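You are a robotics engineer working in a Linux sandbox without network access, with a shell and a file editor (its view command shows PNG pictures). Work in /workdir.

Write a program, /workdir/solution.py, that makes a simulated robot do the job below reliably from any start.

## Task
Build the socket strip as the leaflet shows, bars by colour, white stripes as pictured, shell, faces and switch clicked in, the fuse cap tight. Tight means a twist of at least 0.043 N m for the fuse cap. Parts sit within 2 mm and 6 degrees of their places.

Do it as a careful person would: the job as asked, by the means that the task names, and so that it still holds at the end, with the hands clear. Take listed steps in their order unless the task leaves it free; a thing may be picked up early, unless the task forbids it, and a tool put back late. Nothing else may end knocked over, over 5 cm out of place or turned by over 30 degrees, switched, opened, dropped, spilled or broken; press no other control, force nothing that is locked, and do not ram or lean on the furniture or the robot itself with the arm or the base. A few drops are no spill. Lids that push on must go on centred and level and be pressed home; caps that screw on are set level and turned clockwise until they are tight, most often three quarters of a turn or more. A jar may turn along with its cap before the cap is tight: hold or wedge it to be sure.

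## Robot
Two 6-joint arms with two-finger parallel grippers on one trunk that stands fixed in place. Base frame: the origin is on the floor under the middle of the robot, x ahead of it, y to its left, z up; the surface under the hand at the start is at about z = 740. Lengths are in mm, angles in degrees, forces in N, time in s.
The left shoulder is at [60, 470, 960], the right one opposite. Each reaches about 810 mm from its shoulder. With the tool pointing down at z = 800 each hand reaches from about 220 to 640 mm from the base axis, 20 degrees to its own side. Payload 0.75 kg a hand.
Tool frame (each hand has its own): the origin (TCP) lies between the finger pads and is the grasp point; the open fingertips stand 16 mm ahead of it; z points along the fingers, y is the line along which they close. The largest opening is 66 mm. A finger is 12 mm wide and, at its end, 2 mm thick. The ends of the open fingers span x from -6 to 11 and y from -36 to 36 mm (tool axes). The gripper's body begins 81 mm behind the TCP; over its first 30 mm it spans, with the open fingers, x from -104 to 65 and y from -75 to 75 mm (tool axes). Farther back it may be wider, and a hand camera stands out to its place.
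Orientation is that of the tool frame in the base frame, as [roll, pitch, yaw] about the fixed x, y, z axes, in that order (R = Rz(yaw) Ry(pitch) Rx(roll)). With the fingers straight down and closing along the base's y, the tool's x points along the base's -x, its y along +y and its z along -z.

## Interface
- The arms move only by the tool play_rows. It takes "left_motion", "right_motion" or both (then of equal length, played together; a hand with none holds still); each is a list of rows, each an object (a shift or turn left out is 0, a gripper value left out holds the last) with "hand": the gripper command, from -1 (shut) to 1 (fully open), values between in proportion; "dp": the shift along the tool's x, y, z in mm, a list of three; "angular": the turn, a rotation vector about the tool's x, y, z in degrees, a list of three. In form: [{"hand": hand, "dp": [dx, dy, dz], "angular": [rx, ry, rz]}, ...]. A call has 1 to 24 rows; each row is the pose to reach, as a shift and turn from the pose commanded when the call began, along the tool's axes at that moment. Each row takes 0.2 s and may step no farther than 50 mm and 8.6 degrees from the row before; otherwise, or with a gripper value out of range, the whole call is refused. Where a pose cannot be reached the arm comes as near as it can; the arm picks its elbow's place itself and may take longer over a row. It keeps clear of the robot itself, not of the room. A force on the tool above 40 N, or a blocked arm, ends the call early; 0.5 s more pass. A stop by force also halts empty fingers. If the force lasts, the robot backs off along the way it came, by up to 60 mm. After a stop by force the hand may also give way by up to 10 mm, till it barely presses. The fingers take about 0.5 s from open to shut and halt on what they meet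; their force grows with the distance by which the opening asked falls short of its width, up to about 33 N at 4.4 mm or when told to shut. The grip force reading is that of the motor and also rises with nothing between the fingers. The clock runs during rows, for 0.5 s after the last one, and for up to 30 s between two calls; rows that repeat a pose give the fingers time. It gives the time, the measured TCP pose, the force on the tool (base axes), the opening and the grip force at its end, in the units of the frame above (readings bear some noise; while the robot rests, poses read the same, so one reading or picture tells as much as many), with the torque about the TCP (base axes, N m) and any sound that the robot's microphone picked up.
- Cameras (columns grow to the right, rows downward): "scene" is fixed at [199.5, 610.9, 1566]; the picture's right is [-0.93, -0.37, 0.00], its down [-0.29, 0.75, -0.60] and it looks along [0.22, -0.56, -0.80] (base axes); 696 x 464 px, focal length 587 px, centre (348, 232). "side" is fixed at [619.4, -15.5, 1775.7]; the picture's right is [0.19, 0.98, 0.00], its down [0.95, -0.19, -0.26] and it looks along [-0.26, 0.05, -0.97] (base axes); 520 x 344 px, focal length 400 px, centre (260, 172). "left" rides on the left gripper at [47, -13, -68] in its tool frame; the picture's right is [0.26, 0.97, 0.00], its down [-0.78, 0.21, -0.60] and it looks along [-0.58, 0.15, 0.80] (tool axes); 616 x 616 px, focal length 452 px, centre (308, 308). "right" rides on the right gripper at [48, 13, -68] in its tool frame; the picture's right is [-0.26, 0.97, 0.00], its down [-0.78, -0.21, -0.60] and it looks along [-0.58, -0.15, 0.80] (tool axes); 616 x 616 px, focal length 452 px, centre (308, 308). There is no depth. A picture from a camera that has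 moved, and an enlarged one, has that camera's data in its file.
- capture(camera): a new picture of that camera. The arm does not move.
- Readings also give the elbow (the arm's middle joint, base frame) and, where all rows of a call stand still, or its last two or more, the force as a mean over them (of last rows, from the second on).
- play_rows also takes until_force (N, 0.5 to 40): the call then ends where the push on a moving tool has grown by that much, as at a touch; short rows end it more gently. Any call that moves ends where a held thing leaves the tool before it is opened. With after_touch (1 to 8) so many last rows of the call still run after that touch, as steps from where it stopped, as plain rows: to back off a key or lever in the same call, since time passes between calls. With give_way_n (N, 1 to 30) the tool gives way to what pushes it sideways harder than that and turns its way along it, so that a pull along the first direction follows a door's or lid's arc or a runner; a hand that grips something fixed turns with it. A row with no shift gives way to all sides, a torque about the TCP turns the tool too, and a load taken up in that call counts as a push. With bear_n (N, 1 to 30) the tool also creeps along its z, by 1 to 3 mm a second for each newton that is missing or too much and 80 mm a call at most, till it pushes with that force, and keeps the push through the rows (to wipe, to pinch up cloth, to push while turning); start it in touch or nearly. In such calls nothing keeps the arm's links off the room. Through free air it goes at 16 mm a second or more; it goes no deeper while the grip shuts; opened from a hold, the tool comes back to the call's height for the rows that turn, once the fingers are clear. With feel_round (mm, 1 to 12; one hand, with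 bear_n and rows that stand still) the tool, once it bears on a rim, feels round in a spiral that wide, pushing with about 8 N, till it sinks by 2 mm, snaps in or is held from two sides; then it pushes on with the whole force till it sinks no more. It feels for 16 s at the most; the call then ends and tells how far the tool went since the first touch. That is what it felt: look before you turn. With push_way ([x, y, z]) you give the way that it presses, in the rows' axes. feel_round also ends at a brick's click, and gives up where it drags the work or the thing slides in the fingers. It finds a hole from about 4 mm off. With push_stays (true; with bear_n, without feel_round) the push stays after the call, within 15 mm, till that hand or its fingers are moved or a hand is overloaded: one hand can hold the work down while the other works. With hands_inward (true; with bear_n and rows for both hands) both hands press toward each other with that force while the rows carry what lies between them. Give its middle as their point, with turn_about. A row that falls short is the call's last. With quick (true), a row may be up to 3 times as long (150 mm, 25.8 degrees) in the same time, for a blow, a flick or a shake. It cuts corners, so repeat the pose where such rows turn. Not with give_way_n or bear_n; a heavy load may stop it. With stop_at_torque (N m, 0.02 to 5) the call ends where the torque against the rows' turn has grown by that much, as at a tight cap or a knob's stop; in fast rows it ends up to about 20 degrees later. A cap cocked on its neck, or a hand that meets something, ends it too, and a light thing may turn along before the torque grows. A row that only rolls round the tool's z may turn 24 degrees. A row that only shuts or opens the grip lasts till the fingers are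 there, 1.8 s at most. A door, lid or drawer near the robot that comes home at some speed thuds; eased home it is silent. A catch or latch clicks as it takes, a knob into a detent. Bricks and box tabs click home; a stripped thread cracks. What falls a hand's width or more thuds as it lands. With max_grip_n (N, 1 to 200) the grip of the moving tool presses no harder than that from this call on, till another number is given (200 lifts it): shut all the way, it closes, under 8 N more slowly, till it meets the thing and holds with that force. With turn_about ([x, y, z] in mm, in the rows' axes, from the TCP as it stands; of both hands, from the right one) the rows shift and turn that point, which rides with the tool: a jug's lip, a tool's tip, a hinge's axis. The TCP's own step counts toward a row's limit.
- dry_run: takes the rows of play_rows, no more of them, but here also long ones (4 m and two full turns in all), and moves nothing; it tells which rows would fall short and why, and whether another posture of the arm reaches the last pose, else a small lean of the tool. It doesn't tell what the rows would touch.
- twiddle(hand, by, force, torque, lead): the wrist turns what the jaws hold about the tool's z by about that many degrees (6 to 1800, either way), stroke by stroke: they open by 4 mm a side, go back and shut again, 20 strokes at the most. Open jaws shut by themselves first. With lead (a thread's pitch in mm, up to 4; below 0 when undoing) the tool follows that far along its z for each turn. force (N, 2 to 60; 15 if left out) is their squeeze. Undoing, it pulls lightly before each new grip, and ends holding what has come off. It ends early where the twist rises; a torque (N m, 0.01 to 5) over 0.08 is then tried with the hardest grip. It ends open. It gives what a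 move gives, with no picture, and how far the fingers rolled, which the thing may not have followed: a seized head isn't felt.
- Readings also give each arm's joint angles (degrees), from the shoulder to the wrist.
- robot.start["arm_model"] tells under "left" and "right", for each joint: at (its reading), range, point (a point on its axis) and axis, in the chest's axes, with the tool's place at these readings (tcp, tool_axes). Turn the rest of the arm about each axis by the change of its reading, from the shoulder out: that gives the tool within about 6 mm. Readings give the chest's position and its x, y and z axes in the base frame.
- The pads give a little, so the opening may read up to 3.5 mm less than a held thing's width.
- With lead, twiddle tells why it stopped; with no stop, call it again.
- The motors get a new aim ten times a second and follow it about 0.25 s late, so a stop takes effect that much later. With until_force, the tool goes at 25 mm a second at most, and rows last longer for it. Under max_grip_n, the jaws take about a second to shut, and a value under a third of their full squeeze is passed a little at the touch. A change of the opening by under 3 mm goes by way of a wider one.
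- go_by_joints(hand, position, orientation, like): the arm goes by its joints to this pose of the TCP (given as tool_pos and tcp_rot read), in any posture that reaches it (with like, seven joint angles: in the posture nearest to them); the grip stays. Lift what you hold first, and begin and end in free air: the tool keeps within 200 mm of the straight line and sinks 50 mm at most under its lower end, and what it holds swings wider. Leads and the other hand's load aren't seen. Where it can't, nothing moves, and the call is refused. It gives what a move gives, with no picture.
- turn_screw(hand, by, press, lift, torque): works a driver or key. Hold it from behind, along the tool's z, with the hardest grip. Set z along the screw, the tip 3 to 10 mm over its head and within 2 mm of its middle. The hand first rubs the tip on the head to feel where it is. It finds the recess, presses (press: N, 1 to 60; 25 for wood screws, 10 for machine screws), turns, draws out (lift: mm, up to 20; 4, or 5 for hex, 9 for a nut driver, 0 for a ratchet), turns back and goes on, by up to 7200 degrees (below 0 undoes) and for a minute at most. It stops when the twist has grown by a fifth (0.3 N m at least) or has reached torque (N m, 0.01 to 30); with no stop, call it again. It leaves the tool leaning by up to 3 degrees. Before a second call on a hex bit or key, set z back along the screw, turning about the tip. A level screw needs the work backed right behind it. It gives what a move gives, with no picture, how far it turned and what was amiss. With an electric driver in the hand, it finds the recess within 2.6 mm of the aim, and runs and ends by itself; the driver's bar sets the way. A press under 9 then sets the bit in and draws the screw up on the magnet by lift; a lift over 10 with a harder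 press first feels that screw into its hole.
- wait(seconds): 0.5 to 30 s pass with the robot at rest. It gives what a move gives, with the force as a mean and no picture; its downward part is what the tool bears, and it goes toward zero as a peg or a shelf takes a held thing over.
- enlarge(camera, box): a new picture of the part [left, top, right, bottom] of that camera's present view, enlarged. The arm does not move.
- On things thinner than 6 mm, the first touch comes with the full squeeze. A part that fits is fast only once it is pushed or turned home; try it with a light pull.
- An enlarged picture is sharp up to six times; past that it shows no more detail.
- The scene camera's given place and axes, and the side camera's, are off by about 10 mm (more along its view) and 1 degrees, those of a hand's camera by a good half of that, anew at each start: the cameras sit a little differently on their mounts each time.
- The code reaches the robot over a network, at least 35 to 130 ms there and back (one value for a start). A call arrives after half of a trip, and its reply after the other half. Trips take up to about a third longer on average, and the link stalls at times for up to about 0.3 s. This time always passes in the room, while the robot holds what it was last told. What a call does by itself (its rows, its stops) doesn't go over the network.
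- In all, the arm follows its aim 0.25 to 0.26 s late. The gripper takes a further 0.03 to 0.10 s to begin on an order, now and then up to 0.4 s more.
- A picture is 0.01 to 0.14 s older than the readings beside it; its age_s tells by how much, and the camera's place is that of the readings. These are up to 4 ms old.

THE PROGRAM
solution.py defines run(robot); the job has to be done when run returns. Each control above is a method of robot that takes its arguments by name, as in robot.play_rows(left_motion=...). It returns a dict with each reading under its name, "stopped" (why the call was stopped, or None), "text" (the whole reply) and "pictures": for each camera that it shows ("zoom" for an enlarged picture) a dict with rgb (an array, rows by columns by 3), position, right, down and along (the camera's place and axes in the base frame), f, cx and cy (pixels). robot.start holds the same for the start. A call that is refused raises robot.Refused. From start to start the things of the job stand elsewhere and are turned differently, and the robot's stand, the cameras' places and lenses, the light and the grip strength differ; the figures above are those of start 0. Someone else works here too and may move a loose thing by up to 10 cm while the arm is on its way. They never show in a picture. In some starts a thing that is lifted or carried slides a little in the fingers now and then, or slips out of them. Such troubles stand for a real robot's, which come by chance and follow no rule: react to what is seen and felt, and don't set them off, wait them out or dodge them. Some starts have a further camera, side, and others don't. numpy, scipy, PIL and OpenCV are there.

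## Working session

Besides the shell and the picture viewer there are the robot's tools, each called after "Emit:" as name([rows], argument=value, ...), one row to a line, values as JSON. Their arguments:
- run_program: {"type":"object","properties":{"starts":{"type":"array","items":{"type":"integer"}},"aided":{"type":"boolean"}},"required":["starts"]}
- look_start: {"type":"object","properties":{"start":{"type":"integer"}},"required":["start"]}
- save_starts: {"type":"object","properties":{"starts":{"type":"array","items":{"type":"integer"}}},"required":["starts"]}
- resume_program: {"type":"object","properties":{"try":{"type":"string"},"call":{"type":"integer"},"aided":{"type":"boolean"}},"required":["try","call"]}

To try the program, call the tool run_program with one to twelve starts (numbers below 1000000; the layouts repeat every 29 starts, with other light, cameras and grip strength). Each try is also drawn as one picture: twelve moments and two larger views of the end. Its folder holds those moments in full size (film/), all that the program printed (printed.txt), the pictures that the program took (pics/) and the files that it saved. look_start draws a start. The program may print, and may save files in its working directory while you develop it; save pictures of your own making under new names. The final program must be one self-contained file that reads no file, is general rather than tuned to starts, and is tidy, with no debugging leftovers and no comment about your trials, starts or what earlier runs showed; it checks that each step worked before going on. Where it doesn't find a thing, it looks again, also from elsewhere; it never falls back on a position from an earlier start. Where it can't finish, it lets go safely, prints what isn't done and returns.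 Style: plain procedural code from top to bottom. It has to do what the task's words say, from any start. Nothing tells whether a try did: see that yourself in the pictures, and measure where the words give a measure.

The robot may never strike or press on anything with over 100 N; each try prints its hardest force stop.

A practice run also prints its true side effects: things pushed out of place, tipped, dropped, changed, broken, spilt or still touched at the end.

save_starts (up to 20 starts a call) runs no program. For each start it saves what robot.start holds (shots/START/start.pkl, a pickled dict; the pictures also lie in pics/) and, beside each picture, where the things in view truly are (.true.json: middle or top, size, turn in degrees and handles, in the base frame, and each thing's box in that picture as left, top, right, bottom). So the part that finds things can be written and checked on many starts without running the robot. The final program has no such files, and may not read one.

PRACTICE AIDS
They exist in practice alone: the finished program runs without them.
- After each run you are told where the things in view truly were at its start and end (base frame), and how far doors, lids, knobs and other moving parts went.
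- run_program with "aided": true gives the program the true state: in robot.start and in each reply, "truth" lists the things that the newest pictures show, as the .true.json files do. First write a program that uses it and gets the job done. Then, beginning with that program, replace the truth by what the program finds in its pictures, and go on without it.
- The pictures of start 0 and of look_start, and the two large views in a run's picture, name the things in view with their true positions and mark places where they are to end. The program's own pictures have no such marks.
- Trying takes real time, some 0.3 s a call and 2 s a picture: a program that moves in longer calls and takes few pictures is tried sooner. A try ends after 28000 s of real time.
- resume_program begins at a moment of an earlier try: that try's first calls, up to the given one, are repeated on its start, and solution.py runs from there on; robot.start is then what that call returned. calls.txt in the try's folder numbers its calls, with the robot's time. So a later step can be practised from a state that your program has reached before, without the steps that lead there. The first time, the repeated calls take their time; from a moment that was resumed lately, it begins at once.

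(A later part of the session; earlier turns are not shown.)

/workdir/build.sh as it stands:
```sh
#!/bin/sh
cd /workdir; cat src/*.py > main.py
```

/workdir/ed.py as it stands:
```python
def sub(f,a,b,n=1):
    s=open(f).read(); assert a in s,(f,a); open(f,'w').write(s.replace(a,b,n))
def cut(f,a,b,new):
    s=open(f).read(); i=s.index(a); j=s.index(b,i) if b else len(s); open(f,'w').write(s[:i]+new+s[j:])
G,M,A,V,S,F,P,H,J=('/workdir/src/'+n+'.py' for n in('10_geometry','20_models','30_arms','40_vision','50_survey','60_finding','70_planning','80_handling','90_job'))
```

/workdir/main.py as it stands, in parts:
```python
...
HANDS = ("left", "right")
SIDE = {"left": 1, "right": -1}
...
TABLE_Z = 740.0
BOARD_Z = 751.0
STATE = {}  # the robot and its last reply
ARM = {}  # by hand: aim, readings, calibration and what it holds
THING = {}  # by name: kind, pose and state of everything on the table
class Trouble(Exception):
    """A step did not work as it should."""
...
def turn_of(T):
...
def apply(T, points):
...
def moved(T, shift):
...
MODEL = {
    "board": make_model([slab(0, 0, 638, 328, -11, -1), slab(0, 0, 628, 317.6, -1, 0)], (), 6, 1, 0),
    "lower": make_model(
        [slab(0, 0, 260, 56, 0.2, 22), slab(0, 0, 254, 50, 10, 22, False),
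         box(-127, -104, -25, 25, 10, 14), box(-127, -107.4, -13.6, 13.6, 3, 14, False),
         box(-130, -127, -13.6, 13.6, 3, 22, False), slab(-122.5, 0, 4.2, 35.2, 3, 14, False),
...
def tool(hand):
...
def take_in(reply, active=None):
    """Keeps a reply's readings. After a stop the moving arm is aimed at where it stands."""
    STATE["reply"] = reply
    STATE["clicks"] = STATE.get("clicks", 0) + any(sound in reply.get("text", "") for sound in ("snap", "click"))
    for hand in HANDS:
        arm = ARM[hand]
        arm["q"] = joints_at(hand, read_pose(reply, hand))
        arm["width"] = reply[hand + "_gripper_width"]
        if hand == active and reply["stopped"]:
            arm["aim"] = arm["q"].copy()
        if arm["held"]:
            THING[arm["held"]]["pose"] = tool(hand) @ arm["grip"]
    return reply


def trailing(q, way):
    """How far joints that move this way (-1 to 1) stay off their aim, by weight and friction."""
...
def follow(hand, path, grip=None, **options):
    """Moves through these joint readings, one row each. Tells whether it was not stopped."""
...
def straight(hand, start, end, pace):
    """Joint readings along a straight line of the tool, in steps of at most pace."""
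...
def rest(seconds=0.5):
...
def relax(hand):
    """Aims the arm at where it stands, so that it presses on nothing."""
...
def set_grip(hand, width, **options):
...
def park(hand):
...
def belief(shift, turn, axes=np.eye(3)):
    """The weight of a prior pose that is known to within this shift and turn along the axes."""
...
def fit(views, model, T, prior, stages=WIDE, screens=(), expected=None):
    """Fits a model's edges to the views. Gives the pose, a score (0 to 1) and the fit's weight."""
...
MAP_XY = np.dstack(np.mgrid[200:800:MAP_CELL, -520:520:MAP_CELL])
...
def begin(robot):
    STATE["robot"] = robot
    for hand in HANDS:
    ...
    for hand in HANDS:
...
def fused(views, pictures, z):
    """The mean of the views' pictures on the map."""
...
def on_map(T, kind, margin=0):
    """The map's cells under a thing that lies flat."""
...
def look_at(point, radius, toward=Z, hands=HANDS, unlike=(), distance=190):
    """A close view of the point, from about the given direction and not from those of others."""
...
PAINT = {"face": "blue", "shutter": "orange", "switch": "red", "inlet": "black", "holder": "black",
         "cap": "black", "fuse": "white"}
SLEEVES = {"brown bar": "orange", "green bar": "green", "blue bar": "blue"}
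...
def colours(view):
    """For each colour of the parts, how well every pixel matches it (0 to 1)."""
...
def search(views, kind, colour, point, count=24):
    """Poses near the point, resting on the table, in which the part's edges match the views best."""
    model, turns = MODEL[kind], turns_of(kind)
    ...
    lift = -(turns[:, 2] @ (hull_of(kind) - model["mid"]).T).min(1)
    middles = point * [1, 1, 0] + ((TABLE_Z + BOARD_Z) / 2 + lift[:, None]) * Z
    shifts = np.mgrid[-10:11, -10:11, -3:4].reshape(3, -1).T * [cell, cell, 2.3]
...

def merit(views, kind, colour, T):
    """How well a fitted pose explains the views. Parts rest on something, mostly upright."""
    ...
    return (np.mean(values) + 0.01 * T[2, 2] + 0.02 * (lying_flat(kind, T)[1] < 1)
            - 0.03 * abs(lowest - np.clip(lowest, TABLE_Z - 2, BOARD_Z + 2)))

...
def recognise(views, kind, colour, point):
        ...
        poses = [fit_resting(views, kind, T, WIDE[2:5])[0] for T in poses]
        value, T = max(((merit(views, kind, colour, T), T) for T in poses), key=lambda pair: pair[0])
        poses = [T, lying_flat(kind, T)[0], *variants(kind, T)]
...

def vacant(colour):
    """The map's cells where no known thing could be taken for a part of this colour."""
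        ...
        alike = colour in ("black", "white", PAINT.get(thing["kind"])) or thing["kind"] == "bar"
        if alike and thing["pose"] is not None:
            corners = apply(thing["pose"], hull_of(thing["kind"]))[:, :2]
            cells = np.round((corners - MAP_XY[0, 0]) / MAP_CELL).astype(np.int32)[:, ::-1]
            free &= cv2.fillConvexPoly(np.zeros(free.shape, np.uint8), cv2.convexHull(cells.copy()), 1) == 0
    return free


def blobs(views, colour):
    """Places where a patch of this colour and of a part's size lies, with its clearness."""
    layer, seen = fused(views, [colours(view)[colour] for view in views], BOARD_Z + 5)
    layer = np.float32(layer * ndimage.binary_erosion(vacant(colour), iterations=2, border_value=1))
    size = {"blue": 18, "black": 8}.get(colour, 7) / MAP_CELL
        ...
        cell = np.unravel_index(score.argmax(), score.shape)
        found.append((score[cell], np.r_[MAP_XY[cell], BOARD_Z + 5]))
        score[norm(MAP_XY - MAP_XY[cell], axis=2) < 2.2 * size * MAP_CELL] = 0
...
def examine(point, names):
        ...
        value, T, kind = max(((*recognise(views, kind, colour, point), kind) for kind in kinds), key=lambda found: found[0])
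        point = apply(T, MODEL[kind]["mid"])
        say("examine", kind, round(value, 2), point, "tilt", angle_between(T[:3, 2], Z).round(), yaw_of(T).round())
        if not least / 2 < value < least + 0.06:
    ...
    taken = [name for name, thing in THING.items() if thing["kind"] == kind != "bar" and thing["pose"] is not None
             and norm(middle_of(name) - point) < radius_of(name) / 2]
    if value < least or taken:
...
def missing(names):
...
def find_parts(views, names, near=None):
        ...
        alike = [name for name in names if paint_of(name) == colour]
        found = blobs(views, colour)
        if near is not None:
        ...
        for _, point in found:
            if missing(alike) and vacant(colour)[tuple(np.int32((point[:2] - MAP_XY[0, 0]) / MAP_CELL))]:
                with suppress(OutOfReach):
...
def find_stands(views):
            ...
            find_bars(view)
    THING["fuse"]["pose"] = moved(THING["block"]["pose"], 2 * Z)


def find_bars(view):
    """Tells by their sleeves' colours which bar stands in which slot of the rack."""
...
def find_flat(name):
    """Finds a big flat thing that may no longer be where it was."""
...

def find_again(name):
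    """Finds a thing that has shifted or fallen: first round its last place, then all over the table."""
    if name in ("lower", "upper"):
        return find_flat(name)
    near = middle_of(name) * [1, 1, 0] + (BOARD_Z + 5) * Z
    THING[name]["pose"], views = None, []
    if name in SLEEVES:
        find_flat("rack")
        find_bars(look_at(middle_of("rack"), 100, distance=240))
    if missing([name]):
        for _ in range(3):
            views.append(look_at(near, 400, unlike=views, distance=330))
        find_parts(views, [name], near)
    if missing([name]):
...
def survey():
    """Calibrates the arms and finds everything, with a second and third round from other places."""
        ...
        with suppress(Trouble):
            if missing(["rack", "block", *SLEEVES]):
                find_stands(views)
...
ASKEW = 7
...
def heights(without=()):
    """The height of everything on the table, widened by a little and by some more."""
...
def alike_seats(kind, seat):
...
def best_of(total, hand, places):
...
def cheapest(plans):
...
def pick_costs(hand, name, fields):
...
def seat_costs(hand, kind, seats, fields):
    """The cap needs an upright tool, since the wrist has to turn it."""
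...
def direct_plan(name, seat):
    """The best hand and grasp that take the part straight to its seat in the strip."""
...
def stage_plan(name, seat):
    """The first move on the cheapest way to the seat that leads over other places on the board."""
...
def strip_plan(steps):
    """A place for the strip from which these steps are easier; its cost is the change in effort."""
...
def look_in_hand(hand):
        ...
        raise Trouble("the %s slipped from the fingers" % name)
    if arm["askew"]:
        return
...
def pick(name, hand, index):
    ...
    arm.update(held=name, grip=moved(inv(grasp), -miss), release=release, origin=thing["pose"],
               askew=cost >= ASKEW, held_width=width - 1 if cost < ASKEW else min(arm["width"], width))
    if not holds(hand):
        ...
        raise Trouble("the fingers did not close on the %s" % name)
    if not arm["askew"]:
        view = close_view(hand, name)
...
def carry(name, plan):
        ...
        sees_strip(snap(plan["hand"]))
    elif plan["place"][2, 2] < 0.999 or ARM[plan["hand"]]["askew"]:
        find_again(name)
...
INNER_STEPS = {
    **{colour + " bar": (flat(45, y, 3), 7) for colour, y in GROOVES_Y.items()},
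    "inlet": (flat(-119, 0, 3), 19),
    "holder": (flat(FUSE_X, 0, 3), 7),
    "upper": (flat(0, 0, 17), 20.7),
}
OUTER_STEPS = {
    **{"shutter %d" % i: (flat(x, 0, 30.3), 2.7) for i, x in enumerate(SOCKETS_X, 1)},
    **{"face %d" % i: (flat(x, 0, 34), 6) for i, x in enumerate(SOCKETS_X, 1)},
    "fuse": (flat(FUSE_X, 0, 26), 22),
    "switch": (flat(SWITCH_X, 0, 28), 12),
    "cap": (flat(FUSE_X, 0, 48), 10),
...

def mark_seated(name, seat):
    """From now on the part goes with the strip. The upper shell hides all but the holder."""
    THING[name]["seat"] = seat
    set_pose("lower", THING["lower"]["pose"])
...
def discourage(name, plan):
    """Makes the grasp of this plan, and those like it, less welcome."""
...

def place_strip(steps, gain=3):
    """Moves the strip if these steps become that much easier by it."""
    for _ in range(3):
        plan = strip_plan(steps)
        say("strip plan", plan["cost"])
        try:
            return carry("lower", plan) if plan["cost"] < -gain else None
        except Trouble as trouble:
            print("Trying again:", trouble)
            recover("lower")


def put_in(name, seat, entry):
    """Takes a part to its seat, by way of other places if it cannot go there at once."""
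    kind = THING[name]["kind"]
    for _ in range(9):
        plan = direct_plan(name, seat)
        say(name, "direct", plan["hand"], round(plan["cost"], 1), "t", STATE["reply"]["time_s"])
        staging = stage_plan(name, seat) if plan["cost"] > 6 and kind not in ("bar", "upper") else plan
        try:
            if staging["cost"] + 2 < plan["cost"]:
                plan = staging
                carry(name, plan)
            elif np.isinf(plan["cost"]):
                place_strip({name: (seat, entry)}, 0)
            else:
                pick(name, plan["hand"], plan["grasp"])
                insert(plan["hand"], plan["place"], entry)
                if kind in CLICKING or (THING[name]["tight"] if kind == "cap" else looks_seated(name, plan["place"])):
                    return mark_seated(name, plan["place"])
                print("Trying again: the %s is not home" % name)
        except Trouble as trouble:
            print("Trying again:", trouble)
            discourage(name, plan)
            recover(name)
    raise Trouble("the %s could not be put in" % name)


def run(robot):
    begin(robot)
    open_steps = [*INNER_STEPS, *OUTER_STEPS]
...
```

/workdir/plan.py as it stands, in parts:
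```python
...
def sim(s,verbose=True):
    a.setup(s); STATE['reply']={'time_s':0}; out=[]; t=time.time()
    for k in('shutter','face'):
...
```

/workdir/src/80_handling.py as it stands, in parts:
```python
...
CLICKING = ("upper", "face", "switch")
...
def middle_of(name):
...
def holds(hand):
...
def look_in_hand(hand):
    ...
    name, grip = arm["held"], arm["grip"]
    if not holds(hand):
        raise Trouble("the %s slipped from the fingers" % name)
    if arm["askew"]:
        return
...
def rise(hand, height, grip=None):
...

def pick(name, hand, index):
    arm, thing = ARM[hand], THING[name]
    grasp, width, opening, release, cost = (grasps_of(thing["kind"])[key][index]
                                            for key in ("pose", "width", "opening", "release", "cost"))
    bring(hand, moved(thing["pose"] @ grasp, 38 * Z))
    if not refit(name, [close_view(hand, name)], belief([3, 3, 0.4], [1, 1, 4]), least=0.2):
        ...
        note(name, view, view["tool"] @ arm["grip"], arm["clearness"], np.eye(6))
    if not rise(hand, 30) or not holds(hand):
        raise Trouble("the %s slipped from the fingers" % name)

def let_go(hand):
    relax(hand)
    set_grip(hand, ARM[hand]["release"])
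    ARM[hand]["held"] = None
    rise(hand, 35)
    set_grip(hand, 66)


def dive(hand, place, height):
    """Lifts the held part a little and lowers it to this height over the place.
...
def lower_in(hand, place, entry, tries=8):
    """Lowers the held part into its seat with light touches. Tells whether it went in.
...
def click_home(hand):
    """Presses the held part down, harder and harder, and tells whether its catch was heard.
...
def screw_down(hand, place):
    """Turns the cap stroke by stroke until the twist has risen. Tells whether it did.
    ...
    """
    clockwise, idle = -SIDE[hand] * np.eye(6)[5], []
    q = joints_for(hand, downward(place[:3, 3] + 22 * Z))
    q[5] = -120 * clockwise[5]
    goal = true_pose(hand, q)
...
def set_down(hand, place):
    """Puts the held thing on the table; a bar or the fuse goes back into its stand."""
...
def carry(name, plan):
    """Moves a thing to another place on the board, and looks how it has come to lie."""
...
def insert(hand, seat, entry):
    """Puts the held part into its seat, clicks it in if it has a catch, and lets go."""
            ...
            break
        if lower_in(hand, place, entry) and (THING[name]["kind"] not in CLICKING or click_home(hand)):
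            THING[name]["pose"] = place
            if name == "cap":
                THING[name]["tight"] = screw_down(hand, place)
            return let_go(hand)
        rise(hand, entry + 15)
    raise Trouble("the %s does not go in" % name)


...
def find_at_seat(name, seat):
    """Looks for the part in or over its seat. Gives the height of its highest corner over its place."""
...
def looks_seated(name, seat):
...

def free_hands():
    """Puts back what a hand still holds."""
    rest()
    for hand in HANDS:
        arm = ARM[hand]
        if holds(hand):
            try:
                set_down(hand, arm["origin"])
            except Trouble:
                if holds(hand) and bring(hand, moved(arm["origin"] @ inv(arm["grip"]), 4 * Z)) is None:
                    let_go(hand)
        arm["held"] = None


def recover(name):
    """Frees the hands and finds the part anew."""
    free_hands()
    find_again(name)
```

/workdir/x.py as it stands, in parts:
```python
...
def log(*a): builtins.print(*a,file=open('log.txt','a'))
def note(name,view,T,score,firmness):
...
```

```bash
cd /workdir; grep -n -i "left the tool\|slipped" runs/0*/log.txt | cut -c1-330 | head; grep -n -B12 -A3 "left the tool" runs/031_start2/log.txt | cut -c1-200 | head -40
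```

```text
runs/031_start2/log.txt:64:      * stopped in row 6 (left hand): the held thing left the tool; the commanded pose is now the measured one
52-  [23] sees_strip lower 0.73 [ 0.1 -0.4  0. ] [0.1 0.  0.1] sd [0.1 0.1 0.3]
53-   peck [0. 0. 0.] [-0.3  0.8  0.7] [-5.2  2.6  1.8]
54-  [24] sees_strip lower 0.73 [-0.3  1.3  0. ] [-0.  -0.  -0.1] sd [0.2 0.3 0.2]
55-  [25] <genexpr> green bar 0.91 [-0.3  1.8  0.3] [0.2 1.6 0.1] sd [1. 1. 1.]
56-   gap [91. 89. 35. 36.] 0.5
57-dump green bar t 410.9
58-blue bar direct left 1.3 t 410.9
59-  [26] pick blue bar 0.50 [-0.1  0.1  0.1] [0.2 0.6 0. ] sd [0.1 0.2 0.6]
60-   at grasp [0.7 1.2 0.9]
61-   closed 3.9 4.8 [0.5 1.2 0.4]
62-  [27] look_in_hand blue bar 0.40 [-0.1 -0.4  0.2] [-0.5 -0.1  0.1] sd [0.1 0.4 0.8]
63-  [28] sees_strip lower 0.70 [ 0.3 -0.9  0. ] [0.  0.  0.1] sd [0.1 0.1 0.3]
64:      * stopped in row 6 (left hand): the held thing left the tool; the commanded pose is now the measured one
65-Trying again: the left arm was stopped on its way down
66-  [29] find_again rack 0.87 [0.4 0.4 0. ] [-0.   0.   0.1] sd [1. 1. 1.]
67-blue bar [0. 0. 0.]
```

```bash
cd /workdir; export OPENBLAS_NUM_THREADS=1; python - <<'EOF'
from ed import *
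# slips
sub(A,'''        if arm["held"]:
            THING[arm["held"]]["pose"] = tool(hand) @ arm["grip"]
    return reply''','''        if arm["held"]:
            THING[arm["held"]]["pose"] = tool(hand) @ arm["grip"]
    if active and ARM[active]["held"] and "left the tool" in (reply["stopped"] or ""):
        name, ARM[active]["held"] = ARM[active]["held"], None
        raise Trouble("the %s slipped from the fingers" % name)
    return reply''')
# resting on things
sub(F,'''    middles = point * [1, 1, 0] + ((TABLE_Z + BOARD_Z) / 2 + lift[:, None]) * Z''','''    middles = point + (lift[:, None] - 10.5) * Z''')
sub(F,'"""Poses near the point, resting on the table, in which the part\'s edges match the views best."""','"""Poses near the point, resting a little below it, in which the part\'s edges match the views best."""')
sub(F,'def merit(views, kind, colour, T):','def merit(views, kind, colour, T, level):')
sub(F,'np.clip(lowest, TABLE_Z - 2, BOARD_Z + 2)','np.clip(lowest, level - 18, level - 3)')
sub(F,'merit(views, kind, colour, T), T)','merit(views, kind, colour, T, point[2]), T)')
sub(F,'''        point = apply(T, MODEL[kind]["mid"])
        say("examine", kind, round(value, 2), point,''','''        middle = apply(T, MODEL[kind]["mid"])
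        point = np.r_[middle[:2], point[2]]
        say("examine", kind, round(value, 2), middle,''')
sub(F,'norm(middle_of(name) - point) < radius_of','norm(middle_of(name) - middle) < radius_of')
cut(F,'def vacant','        if alike and','''def supports():
    return {name: thing for name, thing in THING.items()
            if name in ("rack", "block", "upper", "lower") and thing["pose"] is not None}


def vacant(colour, near):
    """The map's cells where no known thing could be taken for a part of this colour.

    Only round the place where a part was lost may it lie on top of something.
    """
    free = np.ones(MAP_XY.shape[:2], bool)
    for name, thing in THING.items():
        alike = colour in ("black", "white", PAINT.get(thing["kind"])) or thing["kind"] == "bar"
''')
sub(F,'''            free &= cv2.fillConvexPoly(np.zeros(free.shape, np.uint8), cv2.convexHull(cells.copy()), 1) == 0
''','''            under = cv2.fillConvexPoly(np.zeros(free.shape, np.uint8), cv2.convexHull(cells.copy()), 1) > 0
            if near is not None and name in supports():
                under &= norm(MAP_XY - near[:2], axis=2) > 100
            free &= ~under
''')
sub(F,'''def blobs(views, colour):
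    """Places where a patch of this colour and of a part's size lies, with its clearness."""
    layer, seen = fused(views, [colours(view)[colour] for view in views], BOARD_Z + 5)
    layer = np.float32(layer * ndimage.binary_erosion(vacant(colour), iterations=2, border_value=1))''','''def blobs(views, colour, near):
    """Places where a patch of this colour and of a part's size lies, with its clearness."""
    level = np.full(MAP_XY.shape[:2], BOARD_Z + 5)
    for thing in supports().values():
        level[on_map(thing["pose"], thing["kind"])] = BOARD_Z + 5 + MODEL[thing["kind"]]["high"][2]
    layer, seen = fused(views, [colours(view)[colour] for view in views], level)
    layer = np.float32(layer * ndimage.binary_erosion(vacant(colour, near), iterations=2, border_value=1))''')
sub(F,'np.r_[MAP_XY[cell], BOARD_Z + 5]','np.r_[MAP_XY[cell], level[cell]]')
sub(F,'found = blobs(views, colour)','found = blobs(views, colour, near)')
sub(F,'vacant(colour)[tuple','vacant(colour, near)[tuple')
cut(F,'def find_again','    if missing([name]):\n        for _ in','''def find_again(name):
    """Finds a thing that has shifted or fallen: in its stand, round its last place, or anywhere."""
    if name in ("lower", "upper"):
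        return find_flat(name)
    near = middle_of(name) * [1, 1, 0] + (BOARD_Z + 5) * Z
    THING[name]["pose"], views = None, []
    if name in SLEEVES:
        find_flat("rack")
        find_bars(look_at(middle_of("rack"), 100, distance=240))
    if name == "fuse":
        find_flat("block")
        find_fuse()
''')
sub(F,'''    THING["fuse"]["pose"] = moved(THING["block"]["pose"], 2 * Z)

''','''    find_fuse()


def find_fuse():
    """Looks whether the fuse stands in the block."""
    T, views = moved(THING["block"]["pose"], 2 * Z), []
    for way in (1, -1):
        views.append(look_at(apply(T, 20 * Z), 45, Z + way * T[:3, 1], unlike=views))
    T, score, _ = fit(views, MODEL["fuse"], T, belief([3, 3, 0.5], 0.5), screens=[("block", THING["block"]["pose"])])
    note("fuse", views[0], T, score, np.eye(6))
    if score > 0.3:
        THING["fuse"]["pose"] = T

''')
sub(F,'missing(["rack", "block", *SLEEVES])','missing(["rack", "block", "fuse", *SLEEVES])')
# handling
sub(H,'''def pick(name, hand, index):
''','''def take_hold(name, hand, index):
''')
sub(H,'''    if not rise(hand, 30) or not holds(hand):''','''

def pick(name, hand, index):
    take_hold(name, hand, index)
    if not rise(hand, 30) or not holds(hand):''')
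cut(H,'def let_go','def dive','''def let_go(hand):
    relax(hand)
    ARM[hand]["held"] = None
    set_grip(hand, ARM[hand]["release"])
    rise(hand, 35)
    set_grip(hand, 66)


''')
sub(H,'''    clockwise, idle = -SIDE[hand] * np.eye(6)[5], []
''','''    clockwise, idle = -SIDE[hand] * np.eye(6)[5], []
    ARM[hand]["held"] = None
''')
sub(H,'''        if not holds(hand):
            return False
        follow(hand, straight(hand, tool(hand), moved(goal, -(2.5''','''        if abs(ARM[hand]["width"] - ARM[hand]["held_width"]) > 3:
            return False
        follow(hand, straight(hand, tool(hand), moved(goal, -(2.5''')
cut(H,'        if lower_in(hand, place, entry) and','        rise(hand, entry + 15)','''        if lower_in(hand, place, entry) and (THING[name]["kind"] not in CLICKING or click_home(hand)):
            THING[name]["pose"] = place
            tight = name != "cap" or screw_down(hand, place)
            let_go(hand)
            if not tight:
                raise Trouble("the cap is not tight")
            return
''')
cut(H,'def free_hands',None,'''def free_hands():
    """Puts back what a hand still holds."""
    rest()
    for hand in HANDS:
        arm = ARM[hand]
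        for _ in range(3):
            if holds(hand):
                with suppress(Trouble):
                    set_down(hand, arm["origin"])
                arm["askew"] = True
        if holds(hand):
            let_go(hand)
        arm["held"] = None


def fasten_in_place(name, seat):
    """Clicks in or tightens a part that lies in its seat, without lifting it."""
    fields, STATE["clicks"] = heights([name]), 0
    plan = cheapest(best_of(pick_costs(hand, name, fields) + seat_costs(hand, THING[name]["kind"], seat[None], fields),
                            hand, [seat]) for hand in HANDS)
    if np.isinf(plan["cost"]):
        return False
    hand = plan["hand"]
    take_hold(name, hand, plan["grasp"])
    fast = screw_down(hand, THING["lower"]["pose"] @ seat) if name == "cap" else click_home(hand)
    let_go(hand)
    return fast or (name != "cap" and find_at_seat(name, seat) < 1.0)


def recover(name, seat):
    """Frees the hands and finds the part anew. Gives its seat if it has got home after all."""
    free_hands()
    STATE["mishaps"] += 1
    kind, strip = THING[name]["kind"], THING["lower"]["pose"]
    seat = min(alike_seats(kind, seat), key=lambda T: norm(turn_of(strip @ T @ inv(THING[name]["pose"]))))
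    if norm((apply(strip @ seat, MODEL[kind]["mid"]) - middle_of(name))[:2]) < 15:
        gap = find_at_seat(name, seat)
        if kind in (*CLICKING, "cap") and gap < 5:
            return seat if fasten_in_place(name, seat) else None
        if np.isfinite(gap):
            return seat if gap < 1.6 else None
    find_again(name)
''')
cut(J,'def place_strip',None,'''def place_strip(steps, gain=3):
    """Moves the strip if these steps become that much easier by it."""
    for _ in range(3):
        plan = strip_plan(steps)
        say("strip plan", plan["cost"])
        try:
            return carry("lower", plan) if plan["cost"] < -gain else None
        except Trouble as trouble:
            print("Trying again:", trouble)
            STATE["mishaps"] += 1
            free_hands()
            find_flat("lower")


def advance(name, seat, entry):
    """Puts a part in, or makes the next move toward that. Gives its seat once it is home."""
    kind, plan = THING[name]["kind"], direct_plan(name, seat)
    say(name, "direct", plan["hand"], round(plan["cost"], 1), "t", STATE["reply"]["time_s"])
    staging = stage_plan(name, seat) if plan["cost"] > 6 and kind not in ("bar", "upper") else plan
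    try:
        if staging["cost"] + 2 < plan["cost"]:
            plan = staging
            return carry(name, plan)
        if np.isinf(plan["cost"]):
            return place_strip({name: (seat, entry)}, 0)
        pick(name, plan["hand"], plan["grasp"])
        insert(plan["hand"], plan["place"], entry)
        if kind in (*CLICKING, "cap") or looks_seated(name, plan["place"]):
            return plan["place"]
        raise Trouble("the %s is not home" % name)
    except Trouble:
        discourage(name, plan)
        raise


def put_in(name, seat, entry):
    """Takes a part to its seat, by way of other places if need be. After a mishap it is found anew."""
    lost = False
    for _ in range(14):
        try:
            home = recover(name, seat) if lost else advance(name, seat, entry)
            if home is not None:
                return mark_seated(name, home)
            lost = False
        except Trouble as trouble:
            print("Trying again:", trouble)
            if THING[name]["pose"] is None:
                raise
            lost = True
    raise Trouble("the %s could not be put in" % name)


def check_under(cover, steps):
    """Looks again at what this part will hide, if there was a mishap since that went in."""
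    for name in COVERED.get(cover, ()):
        thing = THING[name]
        if thing["mishaps"] < STATE["mishaps"] and not looks_seated(name, thing["seat"]):
            print("Trying again: the %s has left its seat" % name)
            seat, thing["seat"] = thing["seat"], None
            home = recover(name, seat)
            put_in(name, *steps[name]) if home is None else mark_seated(name, home)


def run(robot):
    begin(robot)
    open_steps = [*INNER_STEPS, *OUTER_STEPS]
    try:
        survey()
        checkpoint("survey")
        for steps in (INNER_STEPS, OUTER_STEPS):
            place_strip(steps)
            for name, (seat, entry) in steps.items():
                check_under(name, steps)
                put_in(name, seat, entry)
                open_steps.remove(name)
                checkpoint(name)
    except (Trouble, robot.Refused) as trouble:
        print("Stopped:", trouble)
    with suppress(Trouble, robot.Refused):
        free_hands()
        for hand in HANDS:
            park(hand)
    print("Not done: " + ", ".join(open_steps) if open_steps else "The socket strip is built.")
''')
sub(J,'''

def mark_seated''','''COVERED = {"upper": (*SLEEVES, "inlet", "holder"), "cap": ("fuse",),
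           **{"face %d" % i: ("shutter %d" % i,) for i in (1, 2, 3)}}


def mark_seated''')
sub(J,'THING[name]["seat"] = seat','THING[name].update(seat=seat, mishaps=STATE["mishaps"])')
sub(S,'STATE["robot"] = robot','STATE.update(robot=robot, mishaps=0)')
sub(A,'"""Keeps a reply\'s readings.','"""Keeps a reply\'s readings.')
EOF
sed -i "s/STATE\['reply'\]={'time_s':0}/STATE['reply']={'time_s':0}; STATE['mishaps']=0/" plan.py
./build.sh; python plan.py 3; grep -n "def screw_down" -A22 src/80_handling.py | head -30; cat runs/032_start3/solution.py
```

```text
3 <low l -5 t0> <fac r 1 t0> swR3 <cap r 0 t0> 16
229:def screw_down(hand, place):
230-    """Turns the cap stroke by stroke until the twist has risen. Tells whether it did.
231-
232-    The grip is so light that the fingers slip on the tight cap and spare its thread.
233-    """
234-    clockwise, idle = -SIDE[hand] * np.eye(6)[5], []
235-    ARM[hand]["held"] = None
236-    q = joints_for(hand, downward(place[:3, 3] + 22 * Z))
237-    q[5] = -120 * clockwise[5]
238-    goal = true_pose(hand, q)
239-    for stroke in range(8):
240-        relax(hand)
241-        set_grip(hand, 27)
242-        follow(hand, [joints_for(hand, moved(goal, 3 * Z))])
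243-        settle(hand, goal, 1.0)
244-        set_grip(hand, 0, max_grip_n=20)
245-        if abs(ARM[hand]["width"] - ARM[hand]["held_width"]) > 3:
246-            return False
247-        follow(hand, straight(hand, tool(hand), moved(goal, -(2.5 + stroke / 4) * Z), 2))
248-        for _ in range(6):
249-            play(hand, ARM[hand]["aim"] + np.arange(8, 41, 8)[:, None] * clockwise)
250-            now = twist(hand, 2)
251-            say("   twist", stroke, round(1000 * now), error_at(hand, goal), force(hand), ARM[hand]["width"])
import sys; sys.path.insert(0,'/workdir')
from x import *
```

```bash
cd /workdir; export OPENBLAS_NUM_THREADS=1; python - <<'EOF'
from ed import *
cut(H,'def free_hands','def fasten_in_place','''def free_hands():
    """Puts back what a hand still holds, and lifts the hands clear."""
    rest()
    for hand in HANDS:
        arm = ARM[hand]
        for _ in range(3):
            if holds(hand):
                with suppress(Trouble):
                    set_down(hand, arm["origin"])
                arm["watched"] = False
        if tool(hand)[2, 3] < BOARD_Z + 90:
            arm["release"] = arm["width"] + 4
            let_go(hand)
        arm["held"] = None


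''')
sub(H,'askew=cost >= ASKEW, held_width','watched=cost < ASKEW, held_width')
sub(H,'if not arm["askew"]:','if arm["watched"]:')
sub(H,'if arm["askew"]:','if not arm["watched"]:')
sub(H,'ARM[plan["hand"]]["askew"]','not ARM[plan["hand"]]["watched"]')
EOF
./build.sh; cat > solution.py <<'EOF'
import sys; sys.path.insert(0,'/workdir')
from x import *
_adv=main.advance; seen=set()
def advance(name,seat,entry):
    if name not in seen and name not in('upper','green bar','shutter 2','shutter 3','face 2','face 3'):
        seen.add(name); T=THING[name]['pose']; log('NEG',name); find_at_seat(name,seat); THING[name]['pose']=T
    return _adv(name,seat,entry)
main.advance=advance
EOF
```

```text
(no output)
```

Emit:
run_program(starts=[30,35,48,36,42,41])

```text
start 30: the program crashed; ended at 98 s after 39 calls; force stops 0; side effects: none; picture: runs/033_start30/film.png
truly, at the start (base frame, mm): lower shell middle [502.0, 67.0, 762.0], turned -89.0 degrees; brown contact bar middle [349.0, 282.0, 764.0], turned -89.0 degrees; green contact bar middle [384.0, 282.0, 764.0], turned -89.0 degrees; blue contact bar middle [419.0, 283.0, 764.0], turned -89.0 degrees; power inlet middle [563.0, 312.0, 763.0], turned 12.0 degrees; fuse holder middle [582.0, 222.0, 773.0], turned 130.0 degrees; ceramic fuse middle [352.0, -105.0, 769.0], turned -89.0 degrees; safety shutter middle [588.0, -6.0, 757.0], turned 110.0 degrees; safety shutter middle [353.0, 128.0, 757.0], turned -163.0 degrees; safety shutter middle [398.0, -312.0, 749.0], turned 100.0 degrees; upper shell middle [407.0, 65.0, 762.0], turned -89.0 degrees; switch button middle [650.0, -34.0, 752.0], turned -60.0 degrees; fuse cap middle [361.0, -267.0, 749.0], turned 2.0 degrees; socket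 face middle [494.0, -114.0, 758.0], turned -89.0 degrees; socket face middle [545.0, -209.0, 758.0], turned 65.0 degrees; socket face middle [643.0, -181.0, 756.0], turned -90.0 degrees
truly, at the end (base frame, mm): lower shell middle [502.0, 67.0, 762.0], turned -89.0 degrees; brown contact bar middle [349.0, 282.0, 764.0], turned -89.0 degrees; green contact bar middle [384.0, 282.0, 764.0], turned -89.0 degrees; blue contact bar middle [419.0, 283.0, 764.0], turned -89.0 degrees; power inlet middle [563.0, 312.0, 763.0], turned 12.0 degrees; fuse holder middle [582.0, 222.0, 773.0], turned 130.0 degrees; ceramic fuse middle [352.0, -105.0, 769.0], turned -89.0 degrees; safety shutter middle [588.0, -6.0, 757.0], turned 110.0 degrees; safety shutter middle [353.0, 128.0, 757.0], turned -163.0 degrees; safety shutter middle [398.0, -312.0, 749.0], turned 100.0 degrees; upper shell middle [407.0, 65.0, 762.0], turned -89.0 degrees; switch button middle [650.0, -34.0, 752.0], turned -60.0 degrees; fuse cap middle [361.0, -267.0, 749.0], turned 2.0 degrees; socket face middle [494.0, -114.0, 758.0], turned -89.0 degrees; socket face middle [545.0, -209.0, 758.0], turned 65.0 degrees; socket face middle [643.0, -181.0, 756.0], turned -90.0 degrees
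Traceback (most recent call last):
  File "/workdir/main.py", line 2222, in run
    survey()
    ~~~~~~^^
  File "/workdir/main.py", line 1444, in survey
    find_stands(views)
    ~~~~~~~~~~~^^^^^^^
  File "/workdir/main.py", line 1358, in find_stands
    find_fuse()
    ~~~~~~~~~^^
  File "/workdir/main.py", line 1367, in find_fuse
    note("fuse", views[0], T, score, np.eye(6))
    ~~~~^^^^^^^^^^^^^^^^^^^^^^^^^^^^^^^^^^^^^^^
  File "/workdir/x.py", line 11, in note
    for u in edges_in_view(view,m,T,screens_for(name))[1]: cv2.circle(im,(int(u[0]*8),int(u[1]*8)),5,(255,0,255),-1,cv2.LINE_AA,3)
                                    ~~~~~~~~~~~^^^^^^
  File "/workdir/main.py", line 1721, in screens_for
    and (other in held or norm(middle_of(other) - middle_of(name)) < radius_of(other) + radius_of(name) + 30)]
                                                  ~~~~~~~~~^^^^^^
  File "/workdir/main.py", line 1708, in middle_of
    return apply(THING[name]["pose"], MODEL[THING[name]["kind"]]["mid"])
  File "/workdir/main.py", line 80, in apply
    return T[..., :3, :3] @ points + T[..., :3, 3]
           ~^^^^^^^^^^^^^
TypeError: 'NoneType' object is not subscriptable

start 35: the program crashed; ended at 93 s after 38 calls; force stops 0; side effects: none; picture: runs/033_start35/film.png
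truly, at the start (base frame, mm): lower shell middle [509.0, 70.0, 762.0], turned -90.0 degrees; brown contact bar middle [359.0, 287.0, 764.0], turned -90.0 degrees; green contact bar middle [394.0, 287.0, 764.0], turned -90.0 degrees; blue contact bar middle [429.0, 287.0, 764.0], turned -90.0 degrees; power inlet middle [284.0, 247.0, 756.0], turned 94.0 degrees; fuse holder middle [546.0, 369.0, 773.0], turned 12.0 degrees; ceramic fuse middle [357.0, -100.0, 769.0], turned -90.0 degrees; safety shutter middle [310.0, -132.0, 754.0], turned 54.0 degrees; safety shutter middle [430.0, -286.0, 746.0], turned 114.0 degrees; safety shutter middle [360.0, -354.0, 746.0], turned -120.0 degrees; upper shell middle [414.0, 70.0, 762.0], turned -90.0 degrees; switch button middle [613.0, -6.0, 763.0], turned -25.0 degrees; fuse cap middle [288.0, -180.0, 747.0], turned 15.0 degrees; socket face middle [490.0, -121.0, 758.0], turned -163.0 degrees; socket face middle [549.0, -323.0, 750.0], turned -40.0 degrees; socket face middle [584.0, -152.0, 758.0], turned -90.0 degrees
truly, at the end (base frame, mm): lower shell middle [509.0, 70.0, 762.0], turned -90.0 degrees; brown contact bar middle [359.0, 287.0, 764.0], turned -90.0 degrees; green contact bar middle [394.0, 287.0, 764.0], turned -90.0 degrees; blue contact bar middle [429.0, 287.0, 764.0], turned -90.0 degrees; power inlet middle [284.0, 247.0, 756.0], turned 94.0 degrees; fuse holder middle [546.0, 369.0, 773.0], turned 12.0 degrees; ceramic fuse middle [357.0, -100.0, 769.0], turned -90.0 degrees; safety shutter middle [310.0, -132.0, 754.0], turned 54.0 degrees; safety shutter middle [430.0, -286.0, 746.0], turned 114.0 degrees; safety shutter middle [360.0, -354.0, 746.0], turned -120.0 degrees; upper shell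 middle [414.0, 70.0, 762.0], turned -90.0 degrees; switch button middle [613.0, -6.0, 763.0], turned -25.0 degrees; fuse cap middle [288.0, -180.0, 747.0], turned 15.0 degrees; socket face middle [490.0, -121.0, 758.0], turned -163.0 degrees; socket face middle [549.0, -323.0, 750.0], turned -40.0 degrees; socket face middle [584.0, -152.0, 758.0], turned -90.0 degrees
truly, parts that move: card tray left inner wall turns from 90 (shut) to 0 (open) degrees: 0 at the start, 0 to 0 on the way, 0 at the end
Traceback (most recent call last):
  File "/workdir/main.py", line 2222, in run
    survey()
    ~~~~~~^^
  File "/workdir/main.py", line 1444, in survey
    find_stands(views)
    ~~~~~~~~~~~^^^^^^^
  File "/workdir/main.py", line 1358, in find_stands
    find_fuse()
    ~~~~~~~~~^^
  File "/workdir/main.py", line 1367, in find_fuse
    note("fuse", views[0], T, score, np.eye(6))
    ~~~~^^^^^^^^^^^^^^^^^^^^^^^^^^^^^^^^^^^^^^^
  File "/workdir/x.py", line 11, in note
    for u in edges_in_view(view,m,T,screens_for(name))[1]: cv2.circle(im,(int(u[0]*8),int(u[1]*8)),5,(255,0,255),-1,cv2.LINE_AA,3)
                                    ~~~~~~~~~~~^^^^^^
  File "/workdir/main.py", line 1721, in screens_for
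    and (other in held or norm(middle_of(other) - middle_of(name)) < radius_of(other) + radius_of(name) + 30)]
                                                  ~~~~~~~~~^^^^^^
  File "/workdir/main.py", line 1708, in middle_of
    return apply(THING[name]["pose"], MODEL[THING[name]["kind"]]["mid"])
  File "/workdir/main.py", line 80, in apply
    return T[..., :3, :3] @ points + T[..., :3, 3]
           ~^^^^^^^^^^^^^
TypeError: 'NoneType' object is not subscriptable

start 48: the program crashed; ended at 92 s after 38 calls; force stops 0; side effects: none; picture: runs/033_start48/film.png
truly, at the start (base frame, mm): lower shell middle [509.0, 120.0, 762.0], turned -90.0 degrees; brown contact bar middle [359.0, 337.0, 764.0], turned -90.0 degrees; green contact bar middle [394.0, 337.0, 764.0], turned -90.0 degrees; blue contact bar middle [429.0, 337.0, 764.0], turned -90.0 degrees; power inlet middle [590.0, 260.0, 763.0], turned 78.0 degrees; fuse holder middle [662.0, 129.0, 763.0], turned 55.0 degrees; ceramic fuse middle [357.0, -50.0, 769.0], turned -90.0 degrees; safety shutter middle [362.0, 12.0, 757.0], turned -108.0 degrees; safety shutter middle [565.0, -7.0, 757.0], turned -157.0 degrees; safety shutter middle [578.0, -247.0, 746.0], turned -81.0 degrees; upper shell middle [414.0, 120.0, 762.0], turned -90.0 degrees; switch button middle [435.0, -53.0, 763.0], turned 41.0 degrees; fuse cap middle [288.0, -224.0, 747.0], turned 123.0 degrees; socket face middle [499.0, -60.0, 758.0], turned -90.0 degrees; socket face middle [483.0, -130.0, 758.0], turned -138.0 degrees; socket face middle [584.0, -102.0, 758.0], turned -90.0 degrees
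truly, at the end (base frame, mm): lower shell middle [509.0, 120.0, 762.0], turned -90.0 degrees; brown contact bar middle [359.0, 337.0, 764.0], turned -90.0 degrees; green contact bar middle [394.0, 337.0, 764.0], turned -90.0 degrees; blue contact bar middle [429.0, 337.0, 764.0], turned -90.0 degrees; power inlet middle [590.0, 260.0, 763.0], turned 78.0 degrees; fuse holder middle [662.0, 129.0, 763.0], turned 55.0 degrees; ceramic fuse middle [357.0, -50.0, 769.0], turned -90.0 degrees; safety shutter middle [362.0, 12.0, 757.0], turned -108.0 degrees; safety shutter middle [565.0, -7.0, 757.0], turned -157.0 degrees; safety shutter middle [578.0, -247.0, 746.0], turned -81.0 degrees; upper shell middle [414.0, 120.0, 762.0], turned -90.0 degrees; switch button middle [435.0, -53.0, 763.0], turned 41.0 degrees; fuse cap middle [288.0, -224.0, 747.0], turned 123.0 degrees; socket face middle [499.0, -60.0, 758.0], turned -90.0 degrees; socket face middle [483.0, -130.0, 758.0], turned -138.0 degrees; socket face middle [584.0, -102.0, 758.0], turned -90.0 degrees
truly, parts that move: card tray left inner wall turns from 90 (shut) to 0 (open) degrees: 0 at the start, 0 to 0 on the way, 0 at the end
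Traceback (most recent call last):
  File "/workdir/main.py", line 2222, in run
    survey()
    ~~~~~~^^
  File "/workdir/main.py", line 1444, in survey
    find_stands(views)
    ~~~~~~~~~~~^^^^^^^
  File "/workdir/main.py", line 1358, in find_stands
    find_fuse()
    ~~~~~~~~~^^
  File "/workdir/main.py", line 1367, in find_fuse
    note("fuse", views[0], T, score, np.eye(6))
    ~~~~^^^^^^^^^^^^^^^^^^^^^^^^^^^^^^^^^^^^^^^
  File "/workdir/x.py", line 11, in note
    for u in edges_in_view(view,m,T,screens_for(name))[1]: cv2.circle(im,(int(u[0]*8),int(u[1]*8)),5,(255,0,255),-1,cv2.LINE_AA,3)
                                    ~~~~~~~~~~~^^^^^^
  File "/workdir/main.py", line 1721, in screens_for
    and (other in held or norm(middle_of(other) - middle_of(name)) < radius_of(other) + radius_of(name) + 30)]
                                                  ~~~~~~~~~^^^^^^
  File "/workdir/main.py", line 1708, in middle_of
    return apply(THING[name]["pose"], MODEL[THING[name]["kind"]]["mid"])
  File "/workdir/main.py", line 80, in apply
    return T[..., :3, :3] @ points + T[..., :3, 3]
           ~^^^^^^^^^^^^^
TypeError: 'NoneType' object is not subscriptable

start 36: the program crashed; ended at 94 s after 38 calls; force stops 0; side effects: none; picture: runs/033_start36/film.png
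truly, at the start (base frame, mm): lower shell middle [509.0, 70.0, 762.0], turned -90.0 degrees; brown contact bar middle [359.0, 287.0, 764.0], turned -90.0 degrees; green contact bar middle [394.0, 287.0, 764.0], turned -90.0 degrees; blue contact bar middle [429.0, 287.0, 764.0], turned -90.0 degrees; power inlet middle [518.0, 242.0, 763.0], turned 26.0 degrees; fuse holder middle [637.0, -12.0, 773.0], turned 6.0 degrees; ceramic fuse middle [357.0, -100.0, 769.0], turned -90.0 degrees; safety shutter middle [563.0, -264.0, 745.0], turned 2.0 degrees; safety shutter middle [288.0, -244.0, 746.0], turned 129.0 degrees; safety shutter middle [352.0, -313.0, 748.0], turned -149.0 degrees; upper shell middle [414.0, 70.0, 762.0], turned -90.0 degrees; switch button middle [292.0, -165.0, 752.0], turned -108.0 degrees; fuse cap middle [386.0, -233.0, 758.0], turned -172.0 degrees; socket face middle [499.0, -110.0, 758.0], turned -90.0 degrees; socket face middle [485.0, -188.0, 758.0], turned 11.0 degrees; socket face middle [584.0, -152.0, 758.0], turned -90.0 degrees
truly, at the end (base frame, mm): lower shell middle [509.0, 70.0, 762.0], turned -90.0 degrees; brown contact bar middle [359.0, 287.0, 764.0], turned -90.0 degrees; green contact bar middle [394.0, 287.0, 764.0], turned -90.0 degrees; blue contact bar middle [429.0, 287.0, 764.0], turned -90.0 degrees; power inlet middle [518.0, 242.0, 763.0], turned 26.0 degrees; fuse holder middle [637.0, -12.0, 773.0], turned 6.0 degrees; ceramic fuse middle [357.0, -100.0, 769.0], turned -90.0 degrees; safety shutter middle [563.0, -264.0, 745.0], turned 2.0 degrees; safety shutter middle [352.0, -313.0, 748.0], turned -149.0 degrees; upper shell middle [414.0, 70.0, 762.0], turned -90.0 degrees; switch button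 middle [292.0, -165.0, 752.0], turned -108.0 degrees; fuse cap middle [386.0, -233.0, 758.0], turned -172.0 degrees; socket face middle [499.0, -110.0, 758.0], turned -90.0 degrees; socket face middle [485.0, -188.0, 758.0], turned 11.0 degrees; socket face middle [584.0, -152.0, 758.0], turned -90.0 degrees; card tray left outer wall middle [375.0, -427.0, 741.0], turned to -0.0 degrees (shut 90.0, open 0.0)
truly, parts that move: card tray left outer wall turns from 90 (shut) to 0 (open) degrees: -0 at the start, -0 to -0 on the way, -0 at the end
Traceback (most recent call last):
  File "/workdir/main.py", line 2222, in run
    survey()
    ~~~~~~^^
  File "/workdir/main.py", line 1444, in survey
    find_stands(views)
    ~~~~~~~~~~~^^^^^^^
  File "/workdir/main.py", line 1358, in find_stands
    find_fuse()
    ~~~~~~~~~^^
  File "/workdir/main.py", line 1367, in find_fuse
    note("fuse", views[0], T, score, np.eye(6))
    ~~~~^^^^^^^^^^^^^^^^^^^^^^^^^^^^^^^^^^^^^^^
  File "/workdir/x.py", line 11, in note
    for u in edges_in_view(view,m,T,screens_for(name))[1]: cv2.circle(im,(int(u[0]*8),int(u[1]*8)),5,(255,0,255),-1,cv2.LINE_AA,3)
                                    ~~~~~~~~~~~^^^^^^
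  File "/workdir/main.py", line 1721, in screens_for
    and (other in held or norm(middle_of(other) - middle_of(name)) < radius_of(other) + radius_of(name) + 30)]
                                                  ~~~~~~~~~^^^^^^
  File "/workdir/main.py", line 1708, in middle_of
    return apply(THING[name]["pose"], MODEL[THING[name]["kind"]]["mid"])
  File "/workdir/main.py", line 80, in apply
    return T[..., :3, :3] @ points + T[..., :3, 3]
           ~^^^^^^^^^^^^^
TypeError: 'NoneType' object is not subscriptable

start 42: the program crashed; ended at 93 s after 38 calls; force stops 0; side effects: none; picture: runs/033_start42/film.png
truly, at the start (base frame, mm): lower shell middle [509.0, 70.0, 762.0], turned -90.0 degrees; brown contact bar middle [359.0, 287.0, 764.0], turned -90.0 degrees; green contact bar middle [394.0, 287.0, 764.0], turned -90.0 degrees; blue contact bar middle [429.0, 287.0, 764.0], turned -90.0 degrees; power inlet middle [581.0, 181.0, 763.0], turned 83.0 degrees; fuse holder middle [620.0, 140.0, 773.0], turned -141.0 degrees; ceramic fuse middle [357.0, -100.0, 769.0], turned -90.0 degrees; safety shutter middle [650.0, -205.0, 752.0], turned -7.0 degrees; safety shutter middle [597.0, -204.0, 757.0], turned 64.0 degrees; safety shutter middle [400.0, -103.0, 757.0], turned 163.0 degrees; upper shell middle [414.0, 70.0, 762.0], turned -90.0 degrees; switch button middle [302.0, -96.0, 751.0], turned -87.0 degrees; fuse cap middle [303.0, -218.0, 747.0], turned 113.0 degrees; socket face middle [499.0, -110.0, 758.0], turned -90.0 degrees; socket face middle [548.0, -334.0, 749.0], turned -50.0 degrees; socket face middle [584.0, -152.0, 758.0], turned -90.0 degrees
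truly, at the end (base frame, mm): lower shell middle [509.0, 70.0, 762.0], turned -90.0 degrees; brown contact bar middle [359.0, 287.0, 764.0], turned -90.0 degrees; green contact bar middle [394.0, 287.0, 764.0], turned -90.0 degrees; blue contact bar middle [429.0, 287.0, 764.0], turned -90.0 degrees; power inlet middle [581.0, 181.0, 763.0], turned 83.0 degrees; fuse holder middle [620.0, 140.0, 773.0], turned -141.0 degrees; ceramic fuse middle [357.0, -100.0, 769.0], turned -90.0 degrees; safety shutter middle [650.0, -205.0, 752.0], turned -7.0 degrees; safety shutter middle [597.0, -204.0, 757.0], turned 64.0 degrees; safety shutter middle [400.0, -103.0, 757.0], turned 163.0 degrees; upper shell middle [414.0, 70.0, 762.0], turned -90.0 degrees; switch button middle [302.0, -96.0, 751.0], turned -87.0 degrees; fuse cap middle [303.0, -218.0, 747.0], turned 113.0 degrees; socket face middle [499.0, -110.0, 758.0], turned -90.0 degrees; socket face middle [548.0, -334.0, 749.0], turned -50.0 degrees; socket face middle [584.0, -152.0, 758.0], turned -90.0 degrees
truly, parts that move: card tray left inner wall turns from 90 (shut) to 0 (open) degrees: 0 at the start, 0 to 0 on the way, 0 at the end
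Traceback (most recent call last):
  File "/workdir/main.py", line 2222, in run
    survey()
    ~~~~~~^^
  File "/workdir/main.py", line 1444, in survey
    find_stands(views)
    ~~~~~~~~~~~^^^^^^^
  File "/workdir/main.py", line 1358, in find_stands
    find_fuse()
    ~~~~~~~~~^^
  File "/workdir/main.py", line 1367, in find_fuse
    note("fuse", views[0], T, score, np.eye(6))
    ~~~~^^^^^^^^^^^^^^^^^^^^^^^^^^^^^^^^^^^^^^^
  File "/workdir/x.py", line 11, in note
    for u in edges_in_view(view,m,T,screens_for(name))[1]: cv2.circle(im,(int(u[0]*8),int(u[1]*8)),5,(255,0,255),-1,cv2.LINE_AA,3)
                                    ~~~~~~~~~~~^^^^^^
  File "/workdir/main.py", line 1721, in screens_for
    and (other in held or norm(middle_of(other) - middle_of(name)) < radius_of(other) + radius_of(name) + 30)]
                                                  ~~~~~~~~~^^^^^^
  File "/workdir/main.py", line 1708, in middle_of
    return apply(THING[name]["pose"], MODEL[THING[name]["kind"]]["mid"])
  File "/workdir/main.py", line 80, in apply
    return T[..., :3, :3] @ points + T[..., :3, 3]
           ~^^^^^^^^^^^^^
TypeError: 'NoneType' object is not subscriptable

start 41: the program crashed; ended at 99 s after 39 calls; force stops 0; side effects: none; picture: runs/033_start41/film.png
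truly, at the start (base frame, mm): lower shell middle [509.0, 70.0, 762.0], turned -90.0 degrees; brown contact bar middle [359.0, 287.0, 764.0], turned -90.0 degrees; green contact bar middle [394.0, 287.0, 764.0], turned -90.0 degrees; blue contact bar middle [429.0, 287.0, 764.0], turned -90.0 degrees; power inlet middle [591.0, 335.0, 763.0], turned 116.0 degrees; fuse holder middle [345.0, 150.0, 773.0], turned 162.0 degrees; ceramic fuse middle [357.0, -100.0, 769.0], turned -90.0 degrees; safety shutter middle [322.0, -83.0, 757.0], turned 54.0 degrees; safety shutter middle [462.0, -261.0, 746.0], turned 103.0 degrees; safety shutter middle [341.0, -210.0, 757.0], turned -3.0 degrees; upper shell middle [414.0, 70.0, 762.0], turned -90.0 degrees; switch button middle [545.0, -112.0, 763.0], turned -45.0 degrees; fuse cap middle [293.0, -171.0, 747.0], turned 118.0 degrees; socket face middle [451.0, -131.0, 758.0], turned -13.0 degrees; socket face middle [528.0, -182.0, 758.0], turned -157.0 degrees; socket face middle [616.0, -155.0, 758.0], turned -71.0 degrees
truly, at the end (base frame, mm): lower shell middle [509.0, 70.0, 762.0], turned -90.0 degrees; brown contact bar middle [359.0, 287.0, 764.0], turned -90.0 degrees; green contact bar middle [394.0, 287.0, 764.0], turned -90.0 degrees; blue contact bar middle [429.0, 287.0, 764.0], turned -90.0 degrees; power inlet middle [591.0, 335.0, 763.0], turned 116.0 degrees; fuse holder middle [345.0, 150.0, 773.0], turned 162.0 degrees; ceramic fuse middle [357.0, -100.0, 769.0], turned -90.0 degrees; safety shutter middle [322.0, -83.0, 757.0], turned 54.0 degrees; safety shutter middle [462.0, -261.0, 746.0], turned 103.0 degrees; safety shutter middle [341.0, -210.0, 757.0], turned -3.0 degrees; upper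 shell middle [414.0, 70.0, 762.0], turned -90.0 degrees; switch button middle [545.0, -112.0, 763.0], turned -45.0 degrees; fuse cap middle [293.0, -171.0, 747.0], turned 118.0 degrees; socket face middle [451.0, -131.0, 758.0], turned -13.0 degrees; socket face middle [528.0, -182.0, 758.0], turned -157.0 degrees; socket face middle [616.0, -155.0, 758.0], turned -71.0 degrees
Traceback (most recent call last):
  File "/workdir/main.py", line 2222, in run
    survey()
    ~~~~~~^^
  File "/workdir/main.py", line 1444, in survey
    find_stands(views)
    ~~~~~~~~~~~^^^^^^^
  File "/workdir/main.py", line 1358, in find_stands
    find_fuse()
    ~~~~~~~~~^^
  File "/workdir/main.py", line 1367, in find_fuse
    note("fuse", views[0], T, score, np.eye(6))
    ~~~~^^^^^^^^^^^^^^^^^^^^^^^^^^^^^^^^^^^^^^^
  File "/workdir/x.py", line 11, in note
    for u in edges_in_view(view,m,T,screens_for(name))[1]: cv2.circle(im,(int(u[0]*8),int(u[1]*8)),5,(255,0,255),-1,cv2.LINE_AA,3)
                                    ~~~~~~~~~~~^^^^^^
  File "/workdir/main.py", line 1721, in screens_for
    and (other in held or norm(middle_of(other) - middle_of(name)) < radius_of(other) + radius_of(name) + 30)]
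                                                  ~~~~~~~~~^^^^^^
  File "/workdir/main.py", line 1708, in middle_of
    return apply(THING[name]["pose"], MODEL[THING[name]["kind"]]["mid"])
  File "/workdir/main.py", line 80, in apply
    return T[..., :3, :3] @ points + T[..., :3, 3]
           ~^^^^^^^^^^^^^
TypeError: 'NoneType' object is not subscriptable
```

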